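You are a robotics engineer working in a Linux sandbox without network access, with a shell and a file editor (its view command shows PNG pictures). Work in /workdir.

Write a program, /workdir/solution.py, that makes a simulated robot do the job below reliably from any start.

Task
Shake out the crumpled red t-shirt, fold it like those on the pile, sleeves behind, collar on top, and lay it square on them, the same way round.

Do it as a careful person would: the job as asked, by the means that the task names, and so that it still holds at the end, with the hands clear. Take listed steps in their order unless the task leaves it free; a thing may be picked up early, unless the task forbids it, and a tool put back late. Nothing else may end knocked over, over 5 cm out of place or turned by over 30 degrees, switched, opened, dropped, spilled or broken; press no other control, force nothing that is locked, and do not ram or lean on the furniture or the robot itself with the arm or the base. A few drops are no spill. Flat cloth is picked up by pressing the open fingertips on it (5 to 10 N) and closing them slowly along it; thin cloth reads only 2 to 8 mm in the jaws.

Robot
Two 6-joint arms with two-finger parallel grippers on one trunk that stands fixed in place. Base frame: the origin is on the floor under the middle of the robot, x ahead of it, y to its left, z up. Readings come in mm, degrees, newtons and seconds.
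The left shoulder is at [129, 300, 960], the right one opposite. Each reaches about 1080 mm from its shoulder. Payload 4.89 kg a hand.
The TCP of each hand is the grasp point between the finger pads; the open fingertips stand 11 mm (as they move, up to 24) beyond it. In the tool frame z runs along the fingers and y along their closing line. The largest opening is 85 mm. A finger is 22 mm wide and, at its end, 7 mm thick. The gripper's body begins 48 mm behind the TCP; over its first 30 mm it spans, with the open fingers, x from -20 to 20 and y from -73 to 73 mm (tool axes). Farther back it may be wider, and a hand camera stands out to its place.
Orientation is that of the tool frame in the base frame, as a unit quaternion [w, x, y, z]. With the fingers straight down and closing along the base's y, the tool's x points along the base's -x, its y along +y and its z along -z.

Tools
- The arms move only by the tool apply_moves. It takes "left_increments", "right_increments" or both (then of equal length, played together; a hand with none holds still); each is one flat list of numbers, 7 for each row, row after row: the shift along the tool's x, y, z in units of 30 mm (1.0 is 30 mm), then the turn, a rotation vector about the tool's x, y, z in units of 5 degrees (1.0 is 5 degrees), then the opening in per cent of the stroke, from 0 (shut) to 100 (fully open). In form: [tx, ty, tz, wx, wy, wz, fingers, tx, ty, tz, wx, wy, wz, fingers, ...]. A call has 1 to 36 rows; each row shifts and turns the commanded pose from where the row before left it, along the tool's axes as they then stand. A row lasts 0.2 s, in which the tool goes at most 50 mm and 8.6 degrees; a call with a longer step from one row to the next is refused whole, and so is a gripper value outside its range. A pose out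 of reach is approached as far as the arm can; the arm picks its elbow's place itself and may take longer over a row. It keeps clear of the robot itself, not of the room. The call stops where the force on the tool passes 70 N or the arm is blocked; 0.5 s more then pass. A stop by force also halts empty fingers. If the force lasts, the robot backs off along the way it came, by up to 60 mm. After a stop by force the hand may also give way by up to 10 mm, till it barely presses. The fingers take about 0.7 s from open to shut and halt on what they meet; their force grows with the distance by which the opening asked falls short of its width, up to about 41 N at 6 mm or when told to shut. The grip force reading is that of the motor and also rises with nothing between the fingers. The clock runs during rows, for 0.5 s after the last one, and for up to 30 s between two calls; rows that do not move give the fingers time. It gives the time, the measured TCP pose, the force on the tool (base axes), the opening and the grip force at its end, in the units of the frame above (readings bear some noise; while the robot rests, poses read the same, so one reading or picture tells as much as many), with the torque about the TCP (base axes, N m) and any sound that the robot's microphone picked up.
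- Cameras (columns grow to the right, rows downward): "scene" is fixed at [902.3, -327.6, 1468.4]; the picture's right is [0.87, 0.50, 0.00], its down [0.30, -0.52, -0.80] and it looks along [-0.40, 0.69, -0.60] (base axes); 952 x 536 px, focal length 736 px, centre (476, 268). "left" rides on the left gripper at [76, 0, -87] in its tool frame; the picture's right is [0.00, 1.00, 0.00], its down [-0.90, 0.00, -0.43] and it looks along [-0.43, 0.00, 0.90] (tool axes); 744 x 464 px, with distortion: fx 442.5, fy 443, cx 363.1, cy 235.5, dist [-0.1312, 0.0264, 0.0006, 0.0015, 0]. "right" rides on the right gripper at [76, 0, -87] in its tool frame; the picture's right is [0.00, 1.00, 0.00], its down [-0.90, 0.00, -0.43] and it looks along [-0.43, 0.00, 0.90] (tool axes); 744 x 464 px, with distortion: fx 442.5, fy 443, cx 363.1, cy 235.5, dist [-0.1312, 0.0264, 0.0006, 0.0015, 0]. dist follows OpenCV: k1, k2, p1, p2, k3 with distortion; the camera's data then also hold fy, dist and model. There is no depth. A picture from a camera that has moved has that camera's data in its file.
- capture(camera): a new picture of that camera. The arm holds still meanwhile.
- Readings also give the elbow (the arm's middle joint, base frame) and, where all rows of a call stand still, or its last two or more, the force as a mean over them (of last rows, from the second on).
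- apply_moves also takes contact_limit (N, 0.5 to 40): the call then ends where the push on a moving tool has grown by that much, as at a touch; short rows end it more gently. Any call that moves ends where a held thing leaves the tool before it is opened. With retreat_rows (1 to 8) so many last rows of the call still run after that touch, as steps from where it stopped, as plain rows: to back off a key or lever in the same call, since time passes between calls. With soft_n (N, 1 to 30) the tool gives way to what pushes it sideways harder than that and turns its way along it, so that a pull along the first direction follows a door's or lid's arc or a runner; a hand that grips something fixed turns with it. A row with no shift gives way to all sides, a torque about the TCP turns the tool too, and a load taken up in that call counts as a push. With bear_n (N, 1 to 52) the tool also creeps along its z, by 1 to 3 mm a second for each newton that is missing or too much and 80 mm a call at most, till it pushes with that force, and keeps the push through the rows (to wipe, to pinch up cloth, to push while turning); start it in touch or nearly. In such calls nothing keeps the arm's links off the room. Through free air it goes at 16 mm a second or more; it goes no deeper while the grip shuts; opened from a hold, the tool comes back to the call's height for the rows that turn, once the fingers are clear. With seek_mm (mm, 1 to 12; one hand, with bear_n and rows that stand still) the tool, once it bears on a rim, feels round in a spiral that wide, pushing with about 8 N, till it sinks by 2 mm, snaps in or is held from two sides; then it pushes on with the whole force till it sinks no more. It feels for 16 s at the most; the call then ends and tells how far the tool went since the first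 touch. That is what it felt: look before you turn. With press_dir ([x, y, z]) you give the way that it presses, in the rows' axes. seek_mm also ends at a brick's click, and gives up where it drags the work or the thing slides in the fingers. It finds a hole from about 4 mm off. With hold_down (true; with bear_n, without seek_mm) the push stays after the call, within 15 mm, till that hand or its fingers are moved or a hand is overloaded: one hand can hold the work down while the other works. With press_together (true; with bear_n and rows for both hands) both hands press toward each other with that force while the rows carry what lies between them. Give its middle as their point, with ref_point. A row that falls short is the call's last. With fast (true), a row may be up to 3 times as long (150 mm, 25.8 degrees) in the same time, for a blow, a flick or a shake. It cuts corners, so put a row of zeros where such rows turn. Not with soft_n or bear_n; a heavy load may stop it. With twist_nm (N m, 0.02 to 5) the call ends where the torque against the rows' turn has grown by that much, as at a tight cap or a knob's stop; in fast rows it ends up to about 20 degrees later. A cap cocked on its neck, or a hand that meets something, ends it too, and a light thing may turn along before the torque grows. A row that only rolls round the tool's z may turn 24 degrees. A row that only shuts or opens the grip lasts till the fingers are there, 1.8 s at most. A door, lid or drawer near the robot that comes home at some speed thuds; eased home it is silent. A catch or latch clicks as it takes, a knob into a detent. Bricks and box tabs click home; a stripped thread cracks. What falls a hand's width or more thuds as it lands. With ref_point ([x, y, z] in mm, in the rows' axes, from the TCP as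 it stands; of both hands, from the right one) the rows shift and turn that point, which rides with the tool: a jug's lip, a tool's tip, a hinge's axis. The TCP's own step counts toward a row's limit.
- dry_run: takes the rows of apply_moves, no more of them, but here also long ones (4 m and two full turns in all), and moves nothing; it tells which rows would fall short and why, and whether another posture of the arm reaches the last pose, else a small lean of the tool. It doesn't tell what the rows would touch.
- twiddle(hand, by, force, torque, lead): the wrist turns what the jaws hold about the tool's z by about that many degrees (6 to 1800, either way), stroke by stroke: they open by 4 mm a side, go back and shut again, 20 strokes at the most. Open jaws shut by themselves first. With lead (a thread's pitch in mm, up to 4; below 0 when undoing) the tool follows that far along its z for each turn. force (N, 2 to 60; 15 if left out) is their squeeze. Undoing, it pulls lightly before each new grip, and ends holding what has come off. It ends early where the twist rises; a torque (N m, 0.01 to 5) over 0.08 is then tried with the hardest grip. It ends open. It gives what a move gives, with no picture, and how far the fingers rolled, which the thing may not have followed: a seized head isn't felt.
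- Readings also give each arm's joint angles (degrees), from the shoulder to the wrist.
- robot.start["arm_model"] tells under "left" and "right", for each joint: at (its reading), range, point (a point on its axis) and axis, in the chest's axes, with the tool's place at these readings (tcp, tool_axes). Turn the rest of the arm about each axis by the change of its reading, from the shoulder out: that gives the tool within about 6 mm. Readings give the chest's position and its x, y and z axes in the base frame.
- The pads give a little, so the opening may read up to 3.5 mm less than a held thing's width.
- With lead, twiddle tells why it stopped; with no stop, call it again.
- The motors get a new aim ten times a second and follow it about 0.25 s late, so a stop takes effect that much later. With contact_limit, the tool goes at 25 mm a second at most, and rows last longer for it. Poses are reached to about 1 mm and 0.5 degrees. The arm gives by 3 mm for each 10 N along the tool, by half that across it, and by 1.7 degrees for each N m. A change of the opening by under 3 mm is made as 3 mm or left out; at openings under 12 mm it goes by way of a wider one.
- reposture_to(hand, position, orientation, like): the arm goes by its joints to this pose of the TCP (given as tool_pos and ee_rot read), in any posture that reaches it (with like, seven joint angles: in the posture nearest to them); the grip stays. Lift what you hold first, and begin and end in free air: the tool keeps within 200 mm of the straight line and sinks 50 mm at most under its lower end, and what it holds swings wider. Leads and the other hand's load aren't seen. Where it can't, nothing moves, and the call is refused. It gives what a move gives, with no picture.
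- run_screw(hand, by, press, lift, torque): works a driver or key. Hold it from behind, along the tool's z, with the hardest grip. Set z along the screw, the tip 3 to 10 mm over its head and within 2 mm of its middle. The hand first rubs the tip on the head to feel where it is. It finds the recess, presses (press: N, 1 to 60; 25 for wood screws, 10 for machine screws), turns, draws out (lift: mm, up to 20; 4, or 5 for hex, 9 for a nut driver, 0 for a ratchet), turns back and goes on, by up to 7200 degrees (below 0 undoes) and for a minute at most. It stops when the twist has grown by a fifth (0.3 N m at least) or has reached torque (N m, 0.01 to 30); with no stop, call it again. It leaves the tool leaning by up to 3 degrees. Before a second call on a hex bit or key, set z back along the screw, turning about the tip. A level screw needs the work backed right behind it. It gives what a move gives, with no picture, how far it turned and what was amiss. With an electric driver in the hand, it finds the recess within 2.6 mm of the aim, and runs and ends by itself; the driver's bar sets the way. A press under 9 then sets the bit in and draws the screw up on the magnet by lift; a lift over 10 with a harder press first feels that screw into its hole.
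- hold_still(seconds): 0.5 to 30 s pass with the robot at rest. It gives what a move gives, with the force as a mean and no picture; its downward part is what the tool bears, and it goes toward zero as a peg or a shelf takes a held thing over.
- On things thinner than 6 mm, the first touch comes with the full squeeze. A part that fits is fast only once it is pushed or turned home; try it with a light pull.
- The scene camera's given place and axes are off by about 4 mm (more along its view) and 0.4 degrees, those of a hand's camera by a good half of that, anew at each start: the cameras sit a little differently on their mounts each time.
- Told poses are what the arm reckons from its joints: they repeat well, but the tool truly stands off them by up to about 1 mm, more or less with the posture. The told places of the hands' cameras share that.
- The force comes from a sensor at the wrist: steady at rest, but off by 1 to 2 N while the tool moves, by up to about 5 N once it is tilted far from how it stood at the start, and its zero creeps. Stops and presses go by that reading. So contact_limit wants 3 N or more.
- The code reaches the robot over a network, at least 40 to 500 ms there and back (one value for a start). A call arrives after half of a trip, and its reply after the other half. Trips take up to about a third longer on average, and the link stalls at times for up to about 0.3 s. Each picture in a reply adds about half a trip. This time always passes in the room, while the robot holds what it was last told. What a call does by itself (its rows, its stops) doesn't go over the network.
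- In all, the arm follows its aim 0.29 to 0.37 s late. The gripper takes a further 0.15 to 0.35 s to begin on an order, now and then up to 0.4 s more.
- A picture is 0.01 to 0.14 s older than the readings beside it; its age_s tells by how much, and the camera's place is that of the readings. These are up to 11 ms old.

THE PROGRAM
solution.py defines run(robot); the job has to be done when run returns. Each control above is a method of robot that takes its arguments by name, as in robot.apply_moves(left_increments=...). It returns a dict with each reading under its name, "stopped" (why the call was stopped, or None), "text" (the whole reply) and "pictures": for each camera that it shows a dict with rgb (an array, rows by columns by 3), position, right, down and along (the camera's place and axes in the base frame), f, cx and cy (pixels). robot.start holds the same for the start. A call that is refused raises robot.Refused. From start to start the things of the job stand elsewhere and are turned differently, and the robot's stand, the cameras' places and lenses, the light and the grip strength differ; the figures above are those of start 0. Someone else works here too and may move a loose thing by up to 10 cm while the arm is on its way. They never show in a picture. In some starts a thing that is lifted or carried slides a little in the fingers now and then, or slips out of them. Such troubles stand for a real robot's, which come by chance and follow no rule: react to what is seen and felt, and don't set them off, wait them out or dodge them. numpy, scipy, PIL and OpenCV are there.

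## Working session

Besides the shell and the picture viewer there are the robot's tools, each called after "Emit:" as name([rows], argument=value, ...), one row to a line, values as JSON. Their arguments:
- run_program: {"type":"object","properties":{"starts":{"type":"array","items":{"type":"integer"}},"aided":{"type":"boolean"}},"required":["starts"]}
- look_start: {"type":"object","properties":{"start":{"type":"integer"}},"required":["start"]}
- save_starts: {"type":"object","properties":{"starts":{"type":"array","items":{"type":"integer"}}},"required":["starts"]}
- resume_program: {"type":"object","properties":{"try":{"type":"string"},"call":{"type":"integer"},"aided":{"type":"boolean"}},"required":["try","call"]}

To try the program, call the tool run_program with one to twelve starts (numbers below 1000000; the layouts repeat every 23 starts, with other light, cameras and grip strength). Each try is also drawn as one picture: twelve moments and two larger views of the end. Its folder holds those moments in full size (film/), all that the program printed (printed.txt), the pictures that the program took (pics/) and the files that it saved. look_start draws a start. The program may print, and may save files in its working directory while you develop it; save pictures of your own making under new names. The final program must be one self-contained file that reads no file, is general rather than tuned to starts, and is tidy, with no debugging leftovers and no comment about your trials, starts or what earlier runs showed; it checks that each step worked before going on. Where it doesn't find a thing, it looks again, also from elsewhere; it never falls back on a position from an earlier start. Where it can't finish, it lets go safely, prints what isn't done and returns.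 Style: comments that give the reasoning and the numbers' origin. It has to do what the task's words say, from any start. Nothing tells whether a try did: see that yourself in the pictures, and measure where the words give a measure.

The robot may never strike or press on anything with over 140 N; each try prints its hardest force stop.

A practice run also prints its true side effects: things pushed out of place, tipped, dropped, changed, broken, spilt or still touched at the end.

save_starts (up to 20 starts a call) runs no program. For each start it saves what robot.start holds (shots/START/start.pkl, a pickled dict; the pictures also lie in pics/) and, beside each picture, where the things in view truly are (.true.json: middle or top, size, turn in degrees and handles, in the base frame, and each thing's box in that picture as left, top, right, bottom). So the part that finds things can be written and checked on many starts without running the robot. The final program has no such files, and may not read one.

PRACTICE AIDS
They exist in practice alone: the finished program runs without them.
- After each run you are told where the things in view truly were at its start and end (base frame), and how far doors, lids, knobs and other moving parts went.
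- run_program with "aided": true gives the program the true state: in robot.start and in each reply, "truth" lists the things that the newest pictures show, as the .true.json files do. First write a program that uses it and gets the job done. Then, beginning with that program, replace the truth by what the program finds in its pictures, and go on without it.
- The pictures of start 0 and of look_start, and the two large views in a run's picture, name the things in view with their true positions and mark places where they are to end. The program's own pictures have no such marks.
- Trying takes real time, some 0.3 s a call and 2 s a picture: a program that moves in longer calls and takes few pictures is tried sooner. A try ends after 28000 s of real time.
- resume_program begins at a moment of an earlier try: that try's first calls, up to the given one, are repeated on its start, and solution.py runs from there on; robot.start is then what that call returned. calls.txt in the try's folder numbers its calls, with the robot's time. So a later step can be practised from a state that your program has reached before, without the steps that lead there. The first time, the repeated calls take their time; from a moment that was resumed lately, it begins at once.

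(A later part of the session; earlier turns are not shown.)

```bash
cd /workdir; cat sol/b_vision.py dev/log.py dev/e3.py
```

```text
# ---------------------------------------------------------------------------------------------
# Seeing. Cloth that lies flat is measured on a map of the table, made from the hands' pictures.
# ---------------------------------------------------------------------------------------------

CELL = 2.0
MAP_X, MAP_Y = np.arange(400.0, 1400.0, CELL), np.arange(-700.0, 1000.0, CELL)
MAP = np.stack(np.meshgrid(MAP_X, MAP_Y, indexing="ij"), -1)


def project(picture, points):
    """Pixel coordinates of points of the base frame; far outside for points not in view."""
    axes = np.array([picture[name] for name in ("right", "down", "along")])
    x, y, depth = np.moveaxis((np.asarray(points) - picture["position"]) @ axes.T, -1, 0)
    x, y = x / np.maximum(depth, 1e-3), y / np.maximum(depth, 1e-3)
    r2 = np.minimum(x * x + y * y, 2.0)
    k1, k2, p1, p2, k3 = picture.get("dist", np.zeros(5))
    radial = 1 + r2 * (k1 + r2 * (k2 + r2 * k3))
    u = picture["cx"] + picture["f"] * (x * radial + 2 * p1 * x * y + p2 * (r2 + 2 * x * x))
    v = picture["cy"] + picture.get("fy", picture["f"]) * (y * radial + p1 * (r2 + 2 * y * y) + 2 * p2 * x * y)
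    return np.where((r2 < 2.0)[..., None], np.stack([u, v], -1), -1e4).astype(np.float32)


def colours(picture, points):
    """The picture's colours at a 2-D array of points; black where it shows none."""
    image = cv2.GaussianBlur(np.asarray(picture["rgb"], np.float32), (0, 0), 0.7)
    return cv2.remap(image, project(picture, points), None, cv2.INTER_LINEAR)


def redness(rgb):
    """About 0.5 on the shirts, in light and shade, 0.05 on walls and floor, -0.2 on the table."""
    return (rgb[..., 0] - (rgb[..., 1] + rgb[..., 2]) / 2) / (rgb[..., 0] + 20.0) * 0.85


def is_red(rgb):
    return (redness(rgb) > 0.2) & (rgb[..., 2] > 0.7 * rgb[..., 1])


def is_table(rgb):
    """Blueness is judged against the table's own in this picture: the cameras' casts differ."""
    blueness = (rgb[..., 2] - rgb[..., 0]) / (rgb[..., 2] + rgb[..., 0] + 10.0)
    seen = (rgb.sum(-1) > 0) & ~is_red(rgb)
    own = np.percentile(blueness[seen], 85) if seen.any() else 1.0
    return seen & (blueness > own - 0.085)


def disc(diameter):
    cells = 2 * int(diameter / CELL / 2) + 1
    return cv2.getStructuringElement(cv2.MORPH_ELLIPSE, (cells, cells))


def morph(mask, operation, diameter):
    return cv2.morphologyEx(mask.astype(np.uint8), operation, disc(diameter)).astype(bool)


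def largest(mask):
    labels, count = ndimage.label(mask)
    return labels == 1 + np.bincount(labels.ravel())[1:].argmax() if count else mask


def outline(mask):
    """The border of the mask's largest part in mm, a point every 2 mm, anticlockwise."""
    contour = max(cv2.findContours(mask.astype(np.uint8), cv2.RETR_EXTERNAL, cv2.CHAIN_APPROX_NONE)[0], key=len)
    points = ndimage.gaussian_filter1d(MAP[contour[:, 0, 1], contour[:, 0, 0]], 1.0, axis=0, mode="wrap")
    run = np.r_[0, np.cumsum(np.linalg.norm(np.diff(points, axis=0), axis=1))]
    points = np.stack([np.interp(np.arange(0, run[-1], 2.0), run, column) for column in points.T], -1)
    return points if cv2.contourArea(points.astype(np.float32), True) > 0 else points[::-1]


def lookup(layer, points, order=0):
    cells = np.moveaxis((np.asarray(points)[..., :2] - MAP[0, 0]) / CELL, -1, 0)
    return ndimage.map_coordinates(layer, cells, order=order, mode="nearest")


def map_of(pictures, height):
    """Where the plane at this height shows red, and where bare table. The rest is hidden or beyond.

    A heap's sides spread over the table differently in each picture, so a place counts as red
    only if no picture shows the table there."""
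    points = np.concatenate([MAP, np.full(MAP.shape[:2] + (1,), height)], -1)
    views = [colours(picture, points) for picture in pictures]
    bare = np.any([morph(is_table(view), cv2.MORPH_OPEN, 6) for view in views], 0)
    red = np.any([is_red(view) for view in views], 0) & ~bare
    return morph(morph(red, cv2.MORPH_CLOSE, 6), cv2.MORPH_OPEN, 6), bare


def corners_of(border, span=36.0):
    """The outline's convex corners, sharpest first, as (tip, direction into the cloth, angle)."""
    shift = int(span / 2)
    ahead, behind = np.roll(border, -shift, 0) - border, np.roll(border, shift, 0) - border
    first = np.arctan2(ahead[:, 1], ahead[:, 0])
    angle = (np.arctan2(behind[:, 1], behind[:, 0]) - first) % (2 * np.pi)
    peaks = np.flatnonzero((angle == ndimage.minimum_filter1d(angle, shift, mode="wrap")) & (angle < 2.6))
    return [(border[i], heading(np.degrees(first[i] + angle[i] / 2))[:2], np.degrees(angle[i]))
            for i in peaks[np.argsort(angle[peaks])]]


import time, traceback, builtins
LOG = open("log.txt", "w"); T0 = time.time()
def note(*a):
    LOG.write(" ".join(np.array2string(v.round(), separator=",", max_line_width=999).replace(" ", "").replace(".", "").replace("\n", "") if isinstance(v, np.ndarray) else str(v) for v in a) + "\n"); LOG.flush()
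class Logged:
    def __init__(s, robot):
        s.robot, s.start, s.Refused, s.n, s.truth = robot, robot.start, robot.Refused, 0, None
        s.keep(robot.start)
    def keep(s, r):
        for t in r.get("truth") or []:
            if t["name"] == "red t-shirt": s.truth = t; return True
    def who(s):
        return "/".join(f.name for f in traceback.extract_stack() if f.filename.endswith("solution.py") and f.name not in ("who", "show", "apply_moves", "hold_still", "play", "move", "shift", "run", "<module>", "capture", "picture", "<listcomp>", "do"))
    def show(s, r, n):
        s.n += 1
        extra = [l for l in r["text"].split("\n") if l and not any(k in l for k in ("_pos", "_rot", "_force", "mean force", "torque", "width", "joint angles", "elbow", "chest", "allow a turn")) and not l.startswith("t:")]
        note(f"[{s.n} t={r['t']} r={time.time()-T0:.0f} n={n}]", s.who(), *[v for h in HANDS for v in (h[0].upper(), np.array(r[h + '_tool_pos']), r[h + '_width'], np.array(r[h + '_contact_force']))], r["stopped"] or "", *extra)
        return r
    def apply_moves(s, **k):
        return s.show(s.robot.apply_moves(**k), len(k.get("left_increments") or k["right_increments"]) // 7)
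    def hold_still(s, **k):
        return s.show(s.robot.hold_still(**k), 0)
    def capture(s, **k):
        r = s.robot.capture(**k); s.n += 1
        if s.keep(r): note(f"  {s.n} pic", k["camera"], np.array(s.truth["own_corners"]), np.array(s.truth["neck"]), s.truth.get("lies_open"), s.truth.get("top_z"), np.array(s.truth.get("corners", [0])))
        else: note(f"  {s.n} pic", k["camera"])
        return r
_move = Arms.move
def move(self, *a, **k):
    self.fault = 0
    try: return _move(self, *a, **k)
    finally:
        if self.fault > 0: note("   FAULT", round(self.fault, 1))
Arms.move = move

TABLE = 740.0
WIDTH, LENGTH, SPAN = 456.0, 692.0, 712.0

def looking(azimuth=0.0, tilt=0.0, roll=0.0):
    return 3 * frame(azimuth, tilt, roll)

ACROSS = wish(y=1.5 * EY, z=-0.3 * EZ)

class Job:
    def __init__(self, robot):
        self.robot = robot
        self.arms = Arms(robot)

    def clearance(self, balls):
        x, y, z = np.moveaxis(balls, -1, 0)
        over_pile = (abs(x - self.pile[0]) < 186 + BALL_RADII) & (abs(y - self.pile[1]) < 143 + BALL_RADII)
        below = np.where(over_pile, 779.0, np.where(x > self.front - BALL_RADII, TABLE, 0.0))
        gaps = np.minimum(self.wall - y, self.back - x) - 25
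        gaps[:, :-2] = np.minimum(gaps, z - below - 5)[:, :-2]
        return (gaps - BALL_RADII).min(1)

    def view(self, **places):
        ways = {}
        for h, p in places.items():
            self.arms.opening[h] = STROKE
            ways[h] = [Way(p if len(p) == 3 else at(p, 1290), looking())]
        self.arms.move(**ways)
        return [self.arms.picture(h) for h in places]

    def survey(self):
        pictures = self.view(left=(650, 300), right=(630, -200))
        red, bare = map_of(pictures, TABLE)
        top = largest(morph(red | bare, cv2.MORPH_OPEN, 60))
        rows, columns = np.flatnonzero(top.sum(1) > 150), np.flatnonzero(top.sum(0) > 100)
        self.front, self.back, self.wall = MAP_X[rows[0]], MAP_X[rows[-1]], MAP_Y[columns[-1]]
        self.top = top
        red, _ = map_of(pictures[1:], 775)
        m = largest(morph(red & (MAP[..., 1] < self.wall - 860), cv2.MORPH_OPEN, 100))
        lo, hi = MAP[m].min(0), MAP[m].max(0)
        self.pile = np.array([lo[0] + 184, (lo[1] + hi[1]) / 2])
        note("room", self.front, self.back, self.wall, self.pile, lo, hi)
        self.arms.clearance = self.clearance

    def pinch(self, spots, opening=42.0, press=2.5, anchor=None, least=1.0):
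        arms = self.arms
        ways = {}
        for h, (xy, wishes) in spots.items():
            arms.opening[h] = opening
            ways[h] = [Way(at(xy, TABLE + 90), wishes), Way(at(xy, TABLE + 28), 2 * wishes, 70, level=True)]
        arms.move(**ways)
        jaws = np.array([1, 1, 0.7, 0.35, 0]) * opening
        shifts = {}
        for h in spots:
            axes = arms.axes(h)
            note("   pinch", h, arms.tip(h), "z", axes[:, 2] * 100, "x", axes[:, 0] * 100)
            heights = TABLE + press + np.array([6, 0, 0, 0, 0]) + 11 * abs(axes[2, 0]) + (TIP - tip_reach(jaws)) * axes[2, 2]
            shifts[h] = np.outer(heights - arms.tip(h)[2], EZ)
            if anchor: shifts[h] += np.outer((opening - jaws) / 2, anchor[h])
        arms.shift(shifts, jaws)
        arms.holding |= set(spots)
        arms.check_hold()

    def let_go(self, hands, opening=40.0, spread=None):
        arms = self.arms
        arms.holding -= set(hands)
        shifts = {}
        for h in hands:
            out = spread[h] * opening / 2 if spread else np.zeros(3)
            back = -arms.axes(h)[:, 2]
            lift = EZ * abs(arms.axes(h)[2, 1]) * opening / 2
            shifts[h] = [out / 2 + lift / 2, out + lift, out + lift + 0.1 * EZ, out + lift + 25 * back + 5 * EZ, out + lift + 60 * back + 20 * EZ]
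        arms.shift(shifts, [opening / 2] + [opening] * 4)

    def shake(self, hands, way=-90 * EZ, times=2):
        self.arms.shift({h: [way, way, 0 * way, 0 * way] * times for h in hands})

    def carry(self, path, middle, span, wishes=None, **options):
        """path rows: x, z, step"""
        wishes = wishes or {h: ACROSS for h in HANDS}
        return self.arms.move(**{h: [Way((p[0], middle + SIDE[h] * span / 2, p[1]), wishes[h] + (p[3] if len(p) > 3 else 0), p[2]) for p in path] for h in HANDS}, **options)

    def truth(self):
        t = self.robot.truth
        return np.array(t["own_corners"], float), np.array(t["neck"], float)

    def hang(self):
        arms = self.arms
        arms.opening["right"] = STROKE
        side = Way((470, -80, 1250), looking(35, 70, -90))
        arms.move(left=[Way(arms.tip("left") + [-20, 0, 150], step=70), Way((790, 220, 1620), step=100)], right=[Way(arms.tip("right")), side])
        self.shake(["left"])
        arms.picture("right")

    def take_low(self, depth):
        arms = self.arms
        target = arms.tip("left") - depth * EZ
        way = unit(at(target - BASE["right"], 0))
        w = wish(z=3 * way, x=-2 * EZ)
        arms.move(right=[Way(target - 200 * way, w)])
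        arms.picture("right")
        arms.move(right=[Way(target + 25 * way, w, 60)])
        arms.shift({"right": [EZ * 0.1, EZ * 0.2]}, [30, 0])
        arms.holding.add("right")
        arms.check_hold()
        return np.linalg.norm(arms.tip("left") - arms.tip("right"))

    def spread(self, span):
        arms = self.arms
        mid = 380 - span / 2
        self.carry([(740, 1450, 80)], mid, span)
        self.shake(HANDS, -70 * EZ)
        arms.picture("scene")
        self.carry([(625, 1260, 70), (640, 1190, 45), (1020, 810, 45)], mid, span)
        self.let_go(["right"], 50)
        return self.view(right=(620, 20, 1230))

    def do(self, v):
        arms = self.arms
        self.survey()
        oc, _ = self.truth(); c = np.array(self.robot.truth["centre"])
        inward = heading(np.degrees(np.arctan2(*(c - oc[0])[1::-1])) + 51)
        def corner(h, p, inward):
            close = np.cross(EZ, inward)
            close *= np.sign(close @ np.cross(EZ, at(p, 0) - BASE[h]))
            return p[:2], wish(y=close, z=-0.5 * EZ)
        self.pinch({"left": corner("left", oc[0] + 16 * inward, inward)})
        self.hang()
        span = self.take_low(v["depth"]) - 15
        for attempt in range(2):
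            red, bare = map_of(self.spread(span), TABLE + 3)
            oc, _ = self.truth()
            border = outline(largest(red & (MAP[..., 1] > self.pile[1] + 160)))
            cs = corners_of(border)
            tip, inward, angle = min(cs, key=lambda c: np.linalg.norm(c[0] - oc[1, :2]))
            note("B", tip, angle, oc[1], "dist", np.linalg.norm(tip - arms.tip("left")[:2]))
            if np.linalg.norm(tip - oc[1, :2]) < 30:
                break
            tip, inward, angle = min([c for c in cs if c[0][0] > 600], key=lambda c: c[0][0])
            self.pinch({"right": corner("right", at(tip + 24 * inward, 0), at(inward, 0))})
            span = np.linalg.norm(arms.tip("left") - arms.tip("right"))
        else:
            return
        self.pinch({"right": corner("right", at(tip + 24 * inward, 0), at(inward, 0))})
        # hem hold
        mid = min(self.pile[1] + 490, 310)
        arms.move(**{h: [Way(arms.tip(h) + [0, 0, 120], step=70), Way((750, mid + SIDE[h] * 185, 1490), ACROSS, 90)] for h in HANDS})
        self.carry([(750, 1490, 5)], mid, 470, contact_limit=4)
        span = arms.tip("left")[1] - arms.tip("right")[1] - 12
        note("hem span", span + 12)
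        self.carry([(750, 1490, 40)], mid, span)
        self.shake(HANDS, v["shake"])
        arms.picture("scene")
        down, s = TABLE + LENGTH - 15, v["step"]
        self.carry([(610, down + 50, 60), (610, down + 40, 60), (1010, down - 360, s), (870, down - 500, 60), (970, 780, 60)], mid, span)
        self.let_go(HANDS)
        pictures = self.view(left=(640, mid + 130, 1250), right=(560, mid - 200, 1150))
        red, bare = map_of(pictures, TABLE + 3)
        oc, neck = self.truth()
        if abs(neck[1] - mid) > 70 or neck[0] > 800: raise Setback('neck')
        self.view(left=(640, neck[1], 950))
        def edge(y, far=False):
            xs = MAP_X[red[:, int((y - MAP_Y[0]) / CELL)] & (MAP_X > 560) & (MAP_X < 1200)]
            return xs[-1] if far else xs[0]
        # shoulders
        half = v["half"]
        along = v["mode"] == "along"
        wishes = {h: ACROSS if along else wish(x=1.5 * SIDE[h] * EY, z=-0.3 * EZ) for h in HANDS}
        spots = {h: (np.array([edge(neck[1] + SIDE[h] * half) + v["inset"], neck[1] + SIDE[h] * half]), wishes[h] + wish(z=-EZ)) for h in HANDS}
        note("shoulders", spots["left"][0], spots["right"][0])
        self.pinch(spots, v["op"], anchor={h: -SIDE[h] * EY for h in HANDS} if along else None)
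        span = np.linalg.norm(arms.tip("left") - arms.tip("right")) + 2
        held = v["inset"] + (0 if along else v["op"] / 2)
        drop = 662 - held
        self.carry([(arms.tip("left")[0] + 20, 880, 60), (760, TABLE + drop + 90, 90)], mid, span, wishes)
        self.shake(HANDS, v["shake"], 1)
        arms.picture("scene")
        down = TABLE + drop
        turn = drop / 2 + 40
        self.carry([(620, down + 45, 50), (620, down + 40, 50), (620, down + 35, 50), (655 + turn, down - turn, s), (655 + turn, down - turn, s)], mid, span, wishes)
        self.carry([(800, 905, s, wish(z=-2 * EZ))], mid, span, wishes)
        arms.picture("left"); arms.picture("right"); arms.picture("scene")
        oc, _ = self.truth()
        hem = {"left": oc[0], "right": oc[1]}
        mid = (oc[0, 1] + oc[1, 1]) / 2
        lean = wish(z=2 * unit(EX - EZ)) if not along else wish(z=2 * unit(0.4 * EX - EZ))
        arms.move(**{h: [Way((hem[h][0] - 8 - v["over"] + held + dx, mid + SIDE[h] * span / 2, z), wishes[h] + lean, 30) for dx, z in ((25, 790), (0, 762))] for h in HANDS})
        self.let_go(HANDS, v["op"] if along else 26, {h: SIDE[h] * EY for h in HANDS} if along else None)
        pictures = self.view(left=(660, mid + 60, 1200), right=(640, self.pile[1] + 60, 1250))
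        red, bare = map_of(pictures[:1], TABLE + 6)
        oc, neck = self.truth()
        # side fold
        y = neck[1] - 143
        near, far = edge(y), edge(y, True)
        collar = min(edge(neck[1] + d) for d in range(-90, 91, 4))
        note("packet", collar, near, far)
        line = lambda a, k=1.5: {"left": wish(x=k * heading(a)), "right": wish(x=-k * heading(a))}
        e = line(0)
        spots = {"right": (np.array([near + v["jin"], y]), e["right"] + wish(z=-EZ)), "left": (np.array([far - 24, y]), e["left"] + wish(z=-EZ))}
        self.pinch(spots, v["jop"], v["press"])
        span = far - 24 - near - v["jin"]
        top, ridge = 781.0, v["jop"] / 2
        x = self.pile[0] - 184 + (362 - (far - collar)) / 2 + 24 + span / 2
        py = self.pile[1]
        def pose(c, a, step, extra=None):
            return {h: Way(np.array(c) + SIDE[h] * span / 2 * heading(a), line(a)[h] + (extra[h] if extra else wish(z=-0.3 * EZ)), step) for h in HANDS}
        def go(poses):
            arms.move(**{h: [p[h] for p in poses] for h in HANDS})
        high = top + SPAN / 2 + 143 - ridge + 20
        cx = (far - 24 + near + v["jin"]) / 2
        start = py - 143 + (high - top) - (286 - ridge) + 10
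        go([pose((cx, y + 30, 860), 0, 40), pose((790, 150, high), 20, 70)] + [pose((790 + (x - 790) * k / 5, 150 + (start - 150) * k / 5, high), 20 + 160 * k / 5, 60) for k in range(1, 6)])
        arms.picture("scene")
        end = {"left": wish(z=2 * unit(-EY - EZ)), "right": wish(z=unit(-EY - EZ))}
        go([pose((x, py - 143, top + 286 - ridge - 10), 180, s), pose((x, py - 143, top + 286 - ridge - 10), 180, s)])
        arms.picture("scene")
        go([pose((x, py + 143 - ridge - 30, top + 55), 180, s, end), pose((x, py + 143 - ridge, top + 26), 180, 20, end)])
        arms.picture("scene")
        self.let_go(HANDS, 30)
        self.view(left=(620, py + 420, 1200), right=(700, py, 1150))
        arms.picture("scene")

BASEV = dict(depth=650, shake=-80 * EZ, step=45, half=190, mode="edge", inset=12, op=42, over=5, jin=35, jop=46, press=3.5)
VARS = {758: {}, 773: dict(mode="along", inset=20, op=36, jop=56, shake=-70 * EX, half=195, depth=680),
        760: dict(inset=26, op=38, over=15, jin=42, step=32, depth=620), 799: dict(shake=-70 * EX, jop=38, press=2.5, half=170, step=38),
        789: dict(mode="along", inset=18, op=30, half=205, over=0, jin=28, depth=700), 743: dict(inset=16, half=205, jop=60, press=4.5, over=10, step=32)}

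def run(robot):
    robot = Logged(robot)
    c = robot.truth["centre"][0]
    v = {**BASEV, **VARS[min(VARS, key=lambda k: abs(k - c))]}
    note(v)
    try:
        Job(robot).do(v)
    except Exception:
        note(traceback.format_exc())
        for c in ("scene", "left", "right"): robot.capture(camera=c)
```

```bash
cd /workdir; ls runs; ls runs/009_start0 runs/009_start0/pics; cat runs/009_start0/log.txt; cat runs/009_start0/printed.txt | tail -30; cat dev/mont.py dev/o.py
```

```text
002_start1
004_start0
005_start0
006_start0
007_start1
007_start12
007_start20
007_start3
007_start5
007_start7
007_start8
007_start9
008_start0
008_start1
008_start20
008_start3
008_start7
008_start8
009_start0
009_start1
009_start20
009_start3
009_start7
009_start8
runs/009_start0:
calls.txt
film
film.png
log.txt
pics
printed.txt
solution.py

runs/009_start0/pics:
000_left.json
000_left.png
000_right.json
000_right.png
000_scene.json
000_scene.png
002_left.json
002_left.png
003_right.json
003_right.png
010_right.json
010_right.png
013_right.json
013_right.png
020_scene.json
020_scene.png
026_right.json
026_right.png
035_scene.json
035_scene.png
040_left.json
040_left.png
042_right.json
042_right.png
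044_left.json
044_left.png
052_scene.json
052_scene.png
056_left.json
056_left.png
057_right.json
057_right.png
058_scene.json
058_scene.png
063_left.json
063_left.png
064_right.json
064_right.png
065_scene.json
065_scene.png
066_left.json
066_left.png
067_right.json
067_right.png
{'depth': 650, 'shake': array([ -0.,  -0., -80.]), 'step': 45, 'half': 190, 'mode': 'edge', 'inset': 12, 'op': 42, 'over': 5, 'jin': 35, 'jop': 46, 'press': 3.5}
[1 t=2.0 r=2 n=4] survey/view L [650,301,1314] 85.2 [-0,0,0] R [630,-200,1314] 85.2 [0,0,-0] 
  2 pic left [[867,195,742],[879,365,742],[770,276,777],[700,189,789]] [769,349,802] 0.15 843.0 [[803,130,756],[885,373,750],[756,443,758],[660,265,750]]
  3 pic right [[867,195,742],[879,365,742],[770,276,777],[700,189,789]] [769,349,802] 0.15 843.0 [[803,130,756],[885,373,750],[756,443,758],[660,265,750]]
room 590.0 1290.0 796.0 [844,-231] [660,-370] [1012,-92]
[4 t=5.6 r=9 n=6] pinch L [851,193,792] 42.5 [1,0,1] R [630,-200,1314] 85.2 [0,-0,0] 
   pinch left [851,193,768] z [0,-0,-100] x [-99,-11,-0]
[5 t=9.4 r=48 n=5] pinch L [852,194,768] 4.3 [0,1,4] R [630,-200,1314] 85.2 [0,0,0] 
[6 t=14.3 r=106 n=18] hang L [768,226,1628] 4.3 [-1,2,-1] R [453,-94,1258] 85.2 [2,0,0] 
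[7 t=17.3 r=131 n=8] hang/shake L [769,226,1628] 4.1 [-2,2,-1] R [453,-94,1259] 85.2 [2,0,0] 
  8 pic right [[802,223,1630],[828,178,1200],[784,287,852],[818,140,1073]] [806,183,929] 0.06 1640.0 [[802,118,1087],[862,185,1087],[761,298,858],[686,196,888]]
[9 t=20.3 r=152 n=7] take_low L [768,226,1628] 4.1 [-0,2,-1] R [621,73,970] 85.2 [3,0,0] 
  10 pic right [[802,223,1630],[830,184,1200],[776,286,852],[827,145,1073]] [809,185,929] 0.06 1640.0 [[815,121,1087],[863,196,1087],[753,297,858],[687,187,888]]
[11 t=22.6 r=169 n=4] take_low L [768,226,1628] 4.1 [-1,2,-1] R [790,221,970] 85.2 [2,0,1] 
[12 t=30.0 r=237 n=2] take_low L [768,226,1628] 4.1 [-1,2,-1] R [790,221,970] 6.0 [2,1,0] 
[13 t=33.5 r=286 n=12] spread/carry L [724,380,1468] 4.3 [0,-5,1] R [724,-253,1468] 6.7 [1,7,-2] 
[14 t=36.2 r=314 n=8] spread/shake L [724,379,1468] 4.3 [-0,-5,0] R [724,-253,1468] 6.7 [0,7,-2] 
  15 pic scene [[756,374,1452],[748,116,1133],[713,-248,1307],[787,-127,1327]] [708,-262,1429] 0.14 1528.0 [[787,-271,1329],[751,379,1469],[709,384,1434],[644,-247,1434]]
[16 t=42.0 r=382 n=21] spread/carry L [1011,379,834] 4.8 [0,-5,1] R [1011,-253,834] 6.7 [-0,6,-1] 
[17 t=45.2 r=423 n=5] spread/let_go L [1011,381,833] 4.3 [0,0,0] R [991,-252,909] 49.9 [0,1,-1] 
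[18 t=47.3 r=442 n=5] spread/view L [1011,381,833] 4.3 [-0,0,-0] R [620,21,1255] 84.7 [-1,-0,-0] 
  19 pic right [[1035,378,806],[760,129,742],[912,-285,786],[956,-99,783]] [1060,-275,742] 0.39 850.0 [[912,-285,786],[1100,-263,742],[1037,382,824],[751,123,750]]
B [755,124] 94.09831444834781 [760,129,742] dist 368.56255627054276
[20 t=49.9 r=466 n=5] pinch L [1011,381,833] 4.3 [-0,1,0] R [774,125,792] 41.5 [0,0,-0] 
   pinch right [779,125,768] z [17,2,-98] x [-98,-12,-17]
[21 t=58.2 r=556 n=5] pinch L [1011,381,833] 4.3 [0,1,0] R [774,125,769] 1.7 [0,-0,1] 
[22 t=62.2 r=599 n=14]  L [734,444,1508] 4.3 [-0,-0,-0] R [728,72,1498] 1.2 [2,2,-1] 
[23 t=64.9 r=620 n=10] carry L [734,474,1509] 4.3 [-0,-4,-1] R [727,42,1498] 1.7 [2,6,-2] stopped in row 9 (right hand): the force on the tool changed by as much as was asked; the commanded pose now lies on the row's line, as far along as the tool got stopped in row 9 (right hand): the force on the tool changed by as much as was asked; the commanded pose now lies on the row's line, as far along as the tool got
hem span 431.5269759539688
[24 t=66.1 r=630 n=1] carry L [734,468,1509] 4.3 [-0,-2,-0] R [728,47,1498] 1.2 [2,5,-1] 
[25 t=68.9 r=652 n=8] shake L [734,468,1509] 4.3 [-0,-2,-1] R [728,47,1497] 1.2 [2,5,-1] 
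  26 pic scene [[767,468,1492],[736,65,1467],[738,69,906],[763,509,955]] [729,295,823] 0.08 1508.0 [[736,52,1470],[800,31,905],[788,499,967],[713,517,956]]
[27 t=76.2 r=772 n=28] carry L [968,476,806] 4.8 [0,-3,1] R [960,41,802] 1.2 [1,4,-0] 
[28 t=78.6 r=800 n=5] let_go L [958,476,884] 39.6 [-0,0,0] R [931,35,875] 40.3 [1,1,0] 
[29 t=81.0 r=809 n=6] view L [640,390,1272] 85.2 [-1,0,0] R [562,58,1173] 85.2 [0,-0,-0] 
  30 pic left [[931,444,785],[966,66,780],[751,55,741],[817,451,741]] [591,303,742] 0.47 813.0 [[726,34,755],[984,51,763],[999,491,756],[594,340,757]]
  31 pic right [[931,444,785],[966,66,780],[751,55,741],[817,451,741]] [591,303,742] 0.47 813.0 [[726,34,755],[984,51,763],[999,491,756],[594,340,757]]
[32 t=83.7 r=814 n=3] view L [640,306,972] 85.2 [0,0,0] R [561,57,1174] 85.2 [0,-0,-0] 
  33 pic left [[931,444,785],[966,66,780],[751,55,741],[817,451,741]] [591,303,742] 0.47 813.0 [[726,34,755],[984,51,763],[999,491,756],[594,340,757]]
shoulders [940,493] [650,113]
[34 t=87.1 r=821 n=8] pinch L [941,494,790] 42.0 [0,0,0] R [653,108,792] 42.0 [0,-0,0] 
   pinch left [940,493,768] z [0,0,-100] x [-8,100,-0]
   pinch right [650,113,768] z [0,0,-100] x [-5,-100,-0]
[35 t=95.1 r=930 n=5] pinch L [942,495,767] 1.7 [1,0,4] R [654,108,768] 4.3 [0,-0,4] 
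[36 t=100.1 r=997 n=18] carry L [745,497,1475] 1.7 [-0,1,-1] R [740,18,1472] 4.1 [2,2,-1] 
[37 t=102.0 r=1013 n=4] shake L [745,497,1476] 1.7 [-0,0,-0] R [740,18,1472] 4.1 [2,2,-1] 
  38 pic scene [[824,533,1283],[805,338,976],[800,-33,1335],[744,483,1222]] [732,130,1296] 0.15 1470.0 [[790,-36,1303],[805,-33,1311],[821,552,1282],[764,574,1258]]
[39 t=108.0 r=1083 n=22] carry L [999,498,1034] 1.7 [-0,1,0] R [993,11,1032] 4.1 [2,1,-1] 
[40 t=110.3 r=1111 n=6] carry L [801,501,928] 1.7 [0,0,0] R [798,15,929] 3.6 [1,1,-0] 
  41 pic left [[921,514,754],[799,334,742],[789,-7,766],[918,430,746]] [896,79,759] 0.32 920.0 [[789,-7,766],[926,19,742],[992,522,751],[802,494,901]]
  42 pic right [[921,514,754],[799,334,742],[789,-7,766],[918,430,746]] [896,79,758] 0.32 920.0 [[789,-7,766],[926,19,741],[992,522,751],[802,494,901]]
  43 pic scene [[921,514,754],[799,334,742],[789,-7,766],[918,430,746]] [896,79,758] 0.32 920.0 [[789,-7,766],[926,19,741],[992,522,751],[802,494,901]]
[44 t=115.7 r=1165 n=11]  L [933,659,783] 1.7 [0,0,1] R [807,176,780] 2.9 [2,1,1] 
[45 t=117.8 r=1189 n=5] let_go L [907,645,860] 25.7 [-1,0,-0] R [768,172,854] 25.7 [1,1,-1] 
[46 t=122.0 r=1199 n=10] view L [661,487,1222] 85.2 [-0,0,-0] R [641,-172,1275] 84.7 [-0,-0,0] 
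  47 pic left [[957,573,748],[825,414,742],[753,90,745],[951,487,745]] [875,166,742] 0.32 799.0 [[899,92,744],[1035,565,742],[947,650,769],[761,64,742]]
  48 pic right [[957,573,748],[825,414,742],[753,90,745],[951,487,745]] [875,166,742] 0.32 799.0 [[899,92,744],[1035,565,742],[947,650,769],[761,64,742]]
Traceback (most recent call last):
  File "solution.py", line 635, in run
    Job(robot).do(v)
    ~~~~~~~~~~~~~^^^
  File "solution.py", line 595, in do
    near, far = edge(y), edge(y, True)
                ~~~~^^^
  File "solution.py", line 565, in edge
    return xs[-1] if far else xs[0]
                              ~~^^^
IndexError: index 0 is out of bounds for axis 0 with size 0

  49 pic scene [[957,573,748],[825,414,742],[753,90,745],[951,487,745]] [875,166,742] 0.32 799.0 [[899,92,744],[1035,565,742],[947,650,769],[761,64,742]]
  50 pic left [[957,573,748],[825,414,742],[753,90,745],[951,487,745]] [875,166,742] 0.32 799.0 [[899,92,744],[1035,565,742],[947,650,769],[761,64,742]]
  51 pic right [[957,573,748],[825,414,742],[753,90,745],[951,487,745]] [875,166,742] 0.32 799.0 [[899,92,744],[1035,565,742],[947,650,769],[761,64,742]]
import sys, cv2, numpy as np, glob, os
# usage: mont.py out cols width files...
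out,cols,w=sys.argv[1],int(sys.argv[2]),int(sys.argv[3])
ims=[]
for f in sys.argv[4:]:
    im=cv2.imread(f); h=int(w*464/744)
    s=min(w/im.shape[1],h/im.shape[0])
    im=cv2.resize(im,None,fx=s,fy=s,interpolation=cv2.INTER_AREA if s<1 else cv2.INTER_CUBIC)
    c=np.zeros((h,w,3),np.uint8); c[:im.shape[0],:im.shape[1]]=im[:h,:w]
    cv2.putText(c,os.path.basename(f)[:-4],(3,14),0,0.5,(0,255,255),1)
    ims.append(c)
while len(ims)%cols: ims.append(np.zeros_like(ims[0]))
cv2.imwrite(out,np.vstack([np.hstack(ims[i:i+cols]) for i in range(0,len(ims),cols)]))
import sys; sys.path.insert(0,'dev'); import geo, numpy as np, cv2
# usage: o.py out res cols  file:x0:x1:y0:y1[:z] ...
out,res,cols=sys.argv[1],float(sys.argv[2]),int(sys.argv[3]); ims=[]
for a in sys.argv[4:]:
    f,*n=a.split(':'); n=list(map(float,n)); z=n[4] if len(n)>4 else 743
    im=geo.ortho(geo.load(f),z,n[1],n[0],n[3],n[2],res).astype(float)
    im=np.clip((im-20)*1.35,0,255).astype(np.uint8)
    im=np.ascontiguousarray(im)
    for x in range(400,1400,50):
        r=int((n[1]-x)/res)
        if 0<=r<im.shape[0]:
            im[r,::8]=(255,255,0)
            if x%100==0: cv2.putText(im,str(x),(0,r-2),0,0.4,(255,255,0),1)
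    for y in range(-700,1000,50):
        c=int((n[3]-y)/res)
        if 0<=c<im.shape[1]:
            im[::8,c]=(255,255,0)
            if y%100==0: cv2.putText(im,str(y),(c+1,10),0,0.4,(255,255,0),1)
    cv2.putText(im,f.split('/')[1][4:]+' '+f.split('/')[-1][:-4],(40,im.shape[0]-6),0,0.45,(0,255,255),1)
    ims.append(im)
H=max(i.shape[0] for i in ims); W=max(i.shape[1] for i in ims)
ims=[np.pad(i,((0,H-i.shape[0]),(0,W-i.shape[1]+4),(0,0))) for i in ims]
while len(ims)%cols: ims.append(np.zeros_like(ims[0]))
geo.save(out,np.vstack([np.hstack(ims[i:i+cols]) for i in range(0,len(ims),cols)]))
```

View /workdir/start0/pics/000_scene.png

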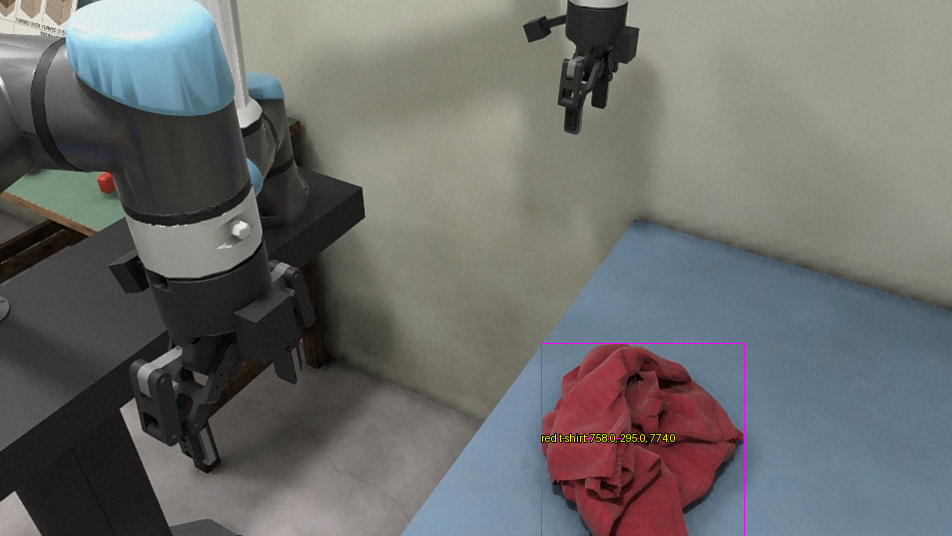

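```bash
cd /workdir; for s in 0 1 3 7 8 20; do ls runs/009_start$s/pics/*.png | xargs -n1 basename | tr '\n' ' '; echo; done; python3 dev/mont.py out/a.png 3 640 $(for s in 0 1 3 7 8 20; do ls runs/009_start$s/pics/*_left.png | sed -n 3p; done) $(for s in 0 1 3 7 8 20; do ls runs/009_start$s/pics/*_scene.png | sed -n 3p; done)
```

```text
000_left.png 000_right.png 000_scene.png 002_left.png 003_right.png 010_right.png 013_right.png 020_scene.png 026_right.png 035_scene.png 040_left.png 042_right.png 044_left.png 052_scene.png 056_left.png 057_right.png 058_scene.png 063_left.png 064_right.png 065_scene.png 066_left.png 067_right.png 
000_left.png 000_right.png 000_scene.png 002_left.png 003_right.png 011_right.png 014_right.png 021_scene.png 026_right.png 036_scene.png 042_left.png 043_right.png 045_left.png 052_scene.png 056_left.png 057_right.png 058_scene.png 063_left.png 064_right.png 070_scene.png 072_scene.png 074_scene.png 077_left.png 078_right.png 079_scene.png 
000_left.png 000_right.png 000_scene.png 002_left.png 003_right.png 011_right.png 013_right.png 020_scene.png 025_right.png 035_scene.png 041_left.png 042_right.png 044_left.png 052_scene.png 056_left.png 057_right.png 058_scene.png 063_left.png 064_right.png 069_scene.png 071_scene.png 073_scene.png 076_left.png 077_right.png 078_scene.png 
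000_left.png 000_right.png 000_scene.png 002_left.png 003_right.png 010_right.png 012_right.png 019_scene.png 025_right.png 034_scene.png 040_left.png 041_right.png 043_left.png 048_scene.png 049_left.png 050_right.png 
000_left.png 000_right.png 000_scene.png 002_left.png 003_right.png 010_right.png 013_right.png 020_scene.png 025_right.png 031_scene.png 032_left.png 033_right.png 
000_left.png 000_right.png 000_scene.png 002_left.png 003_right.png 010_right.png 013_right.png 020_scene.png 026_right.png 036_scene.png 042_left.png 043_right.png 045_left.png 046_scene.png 047_left.png 048_right.png 
```

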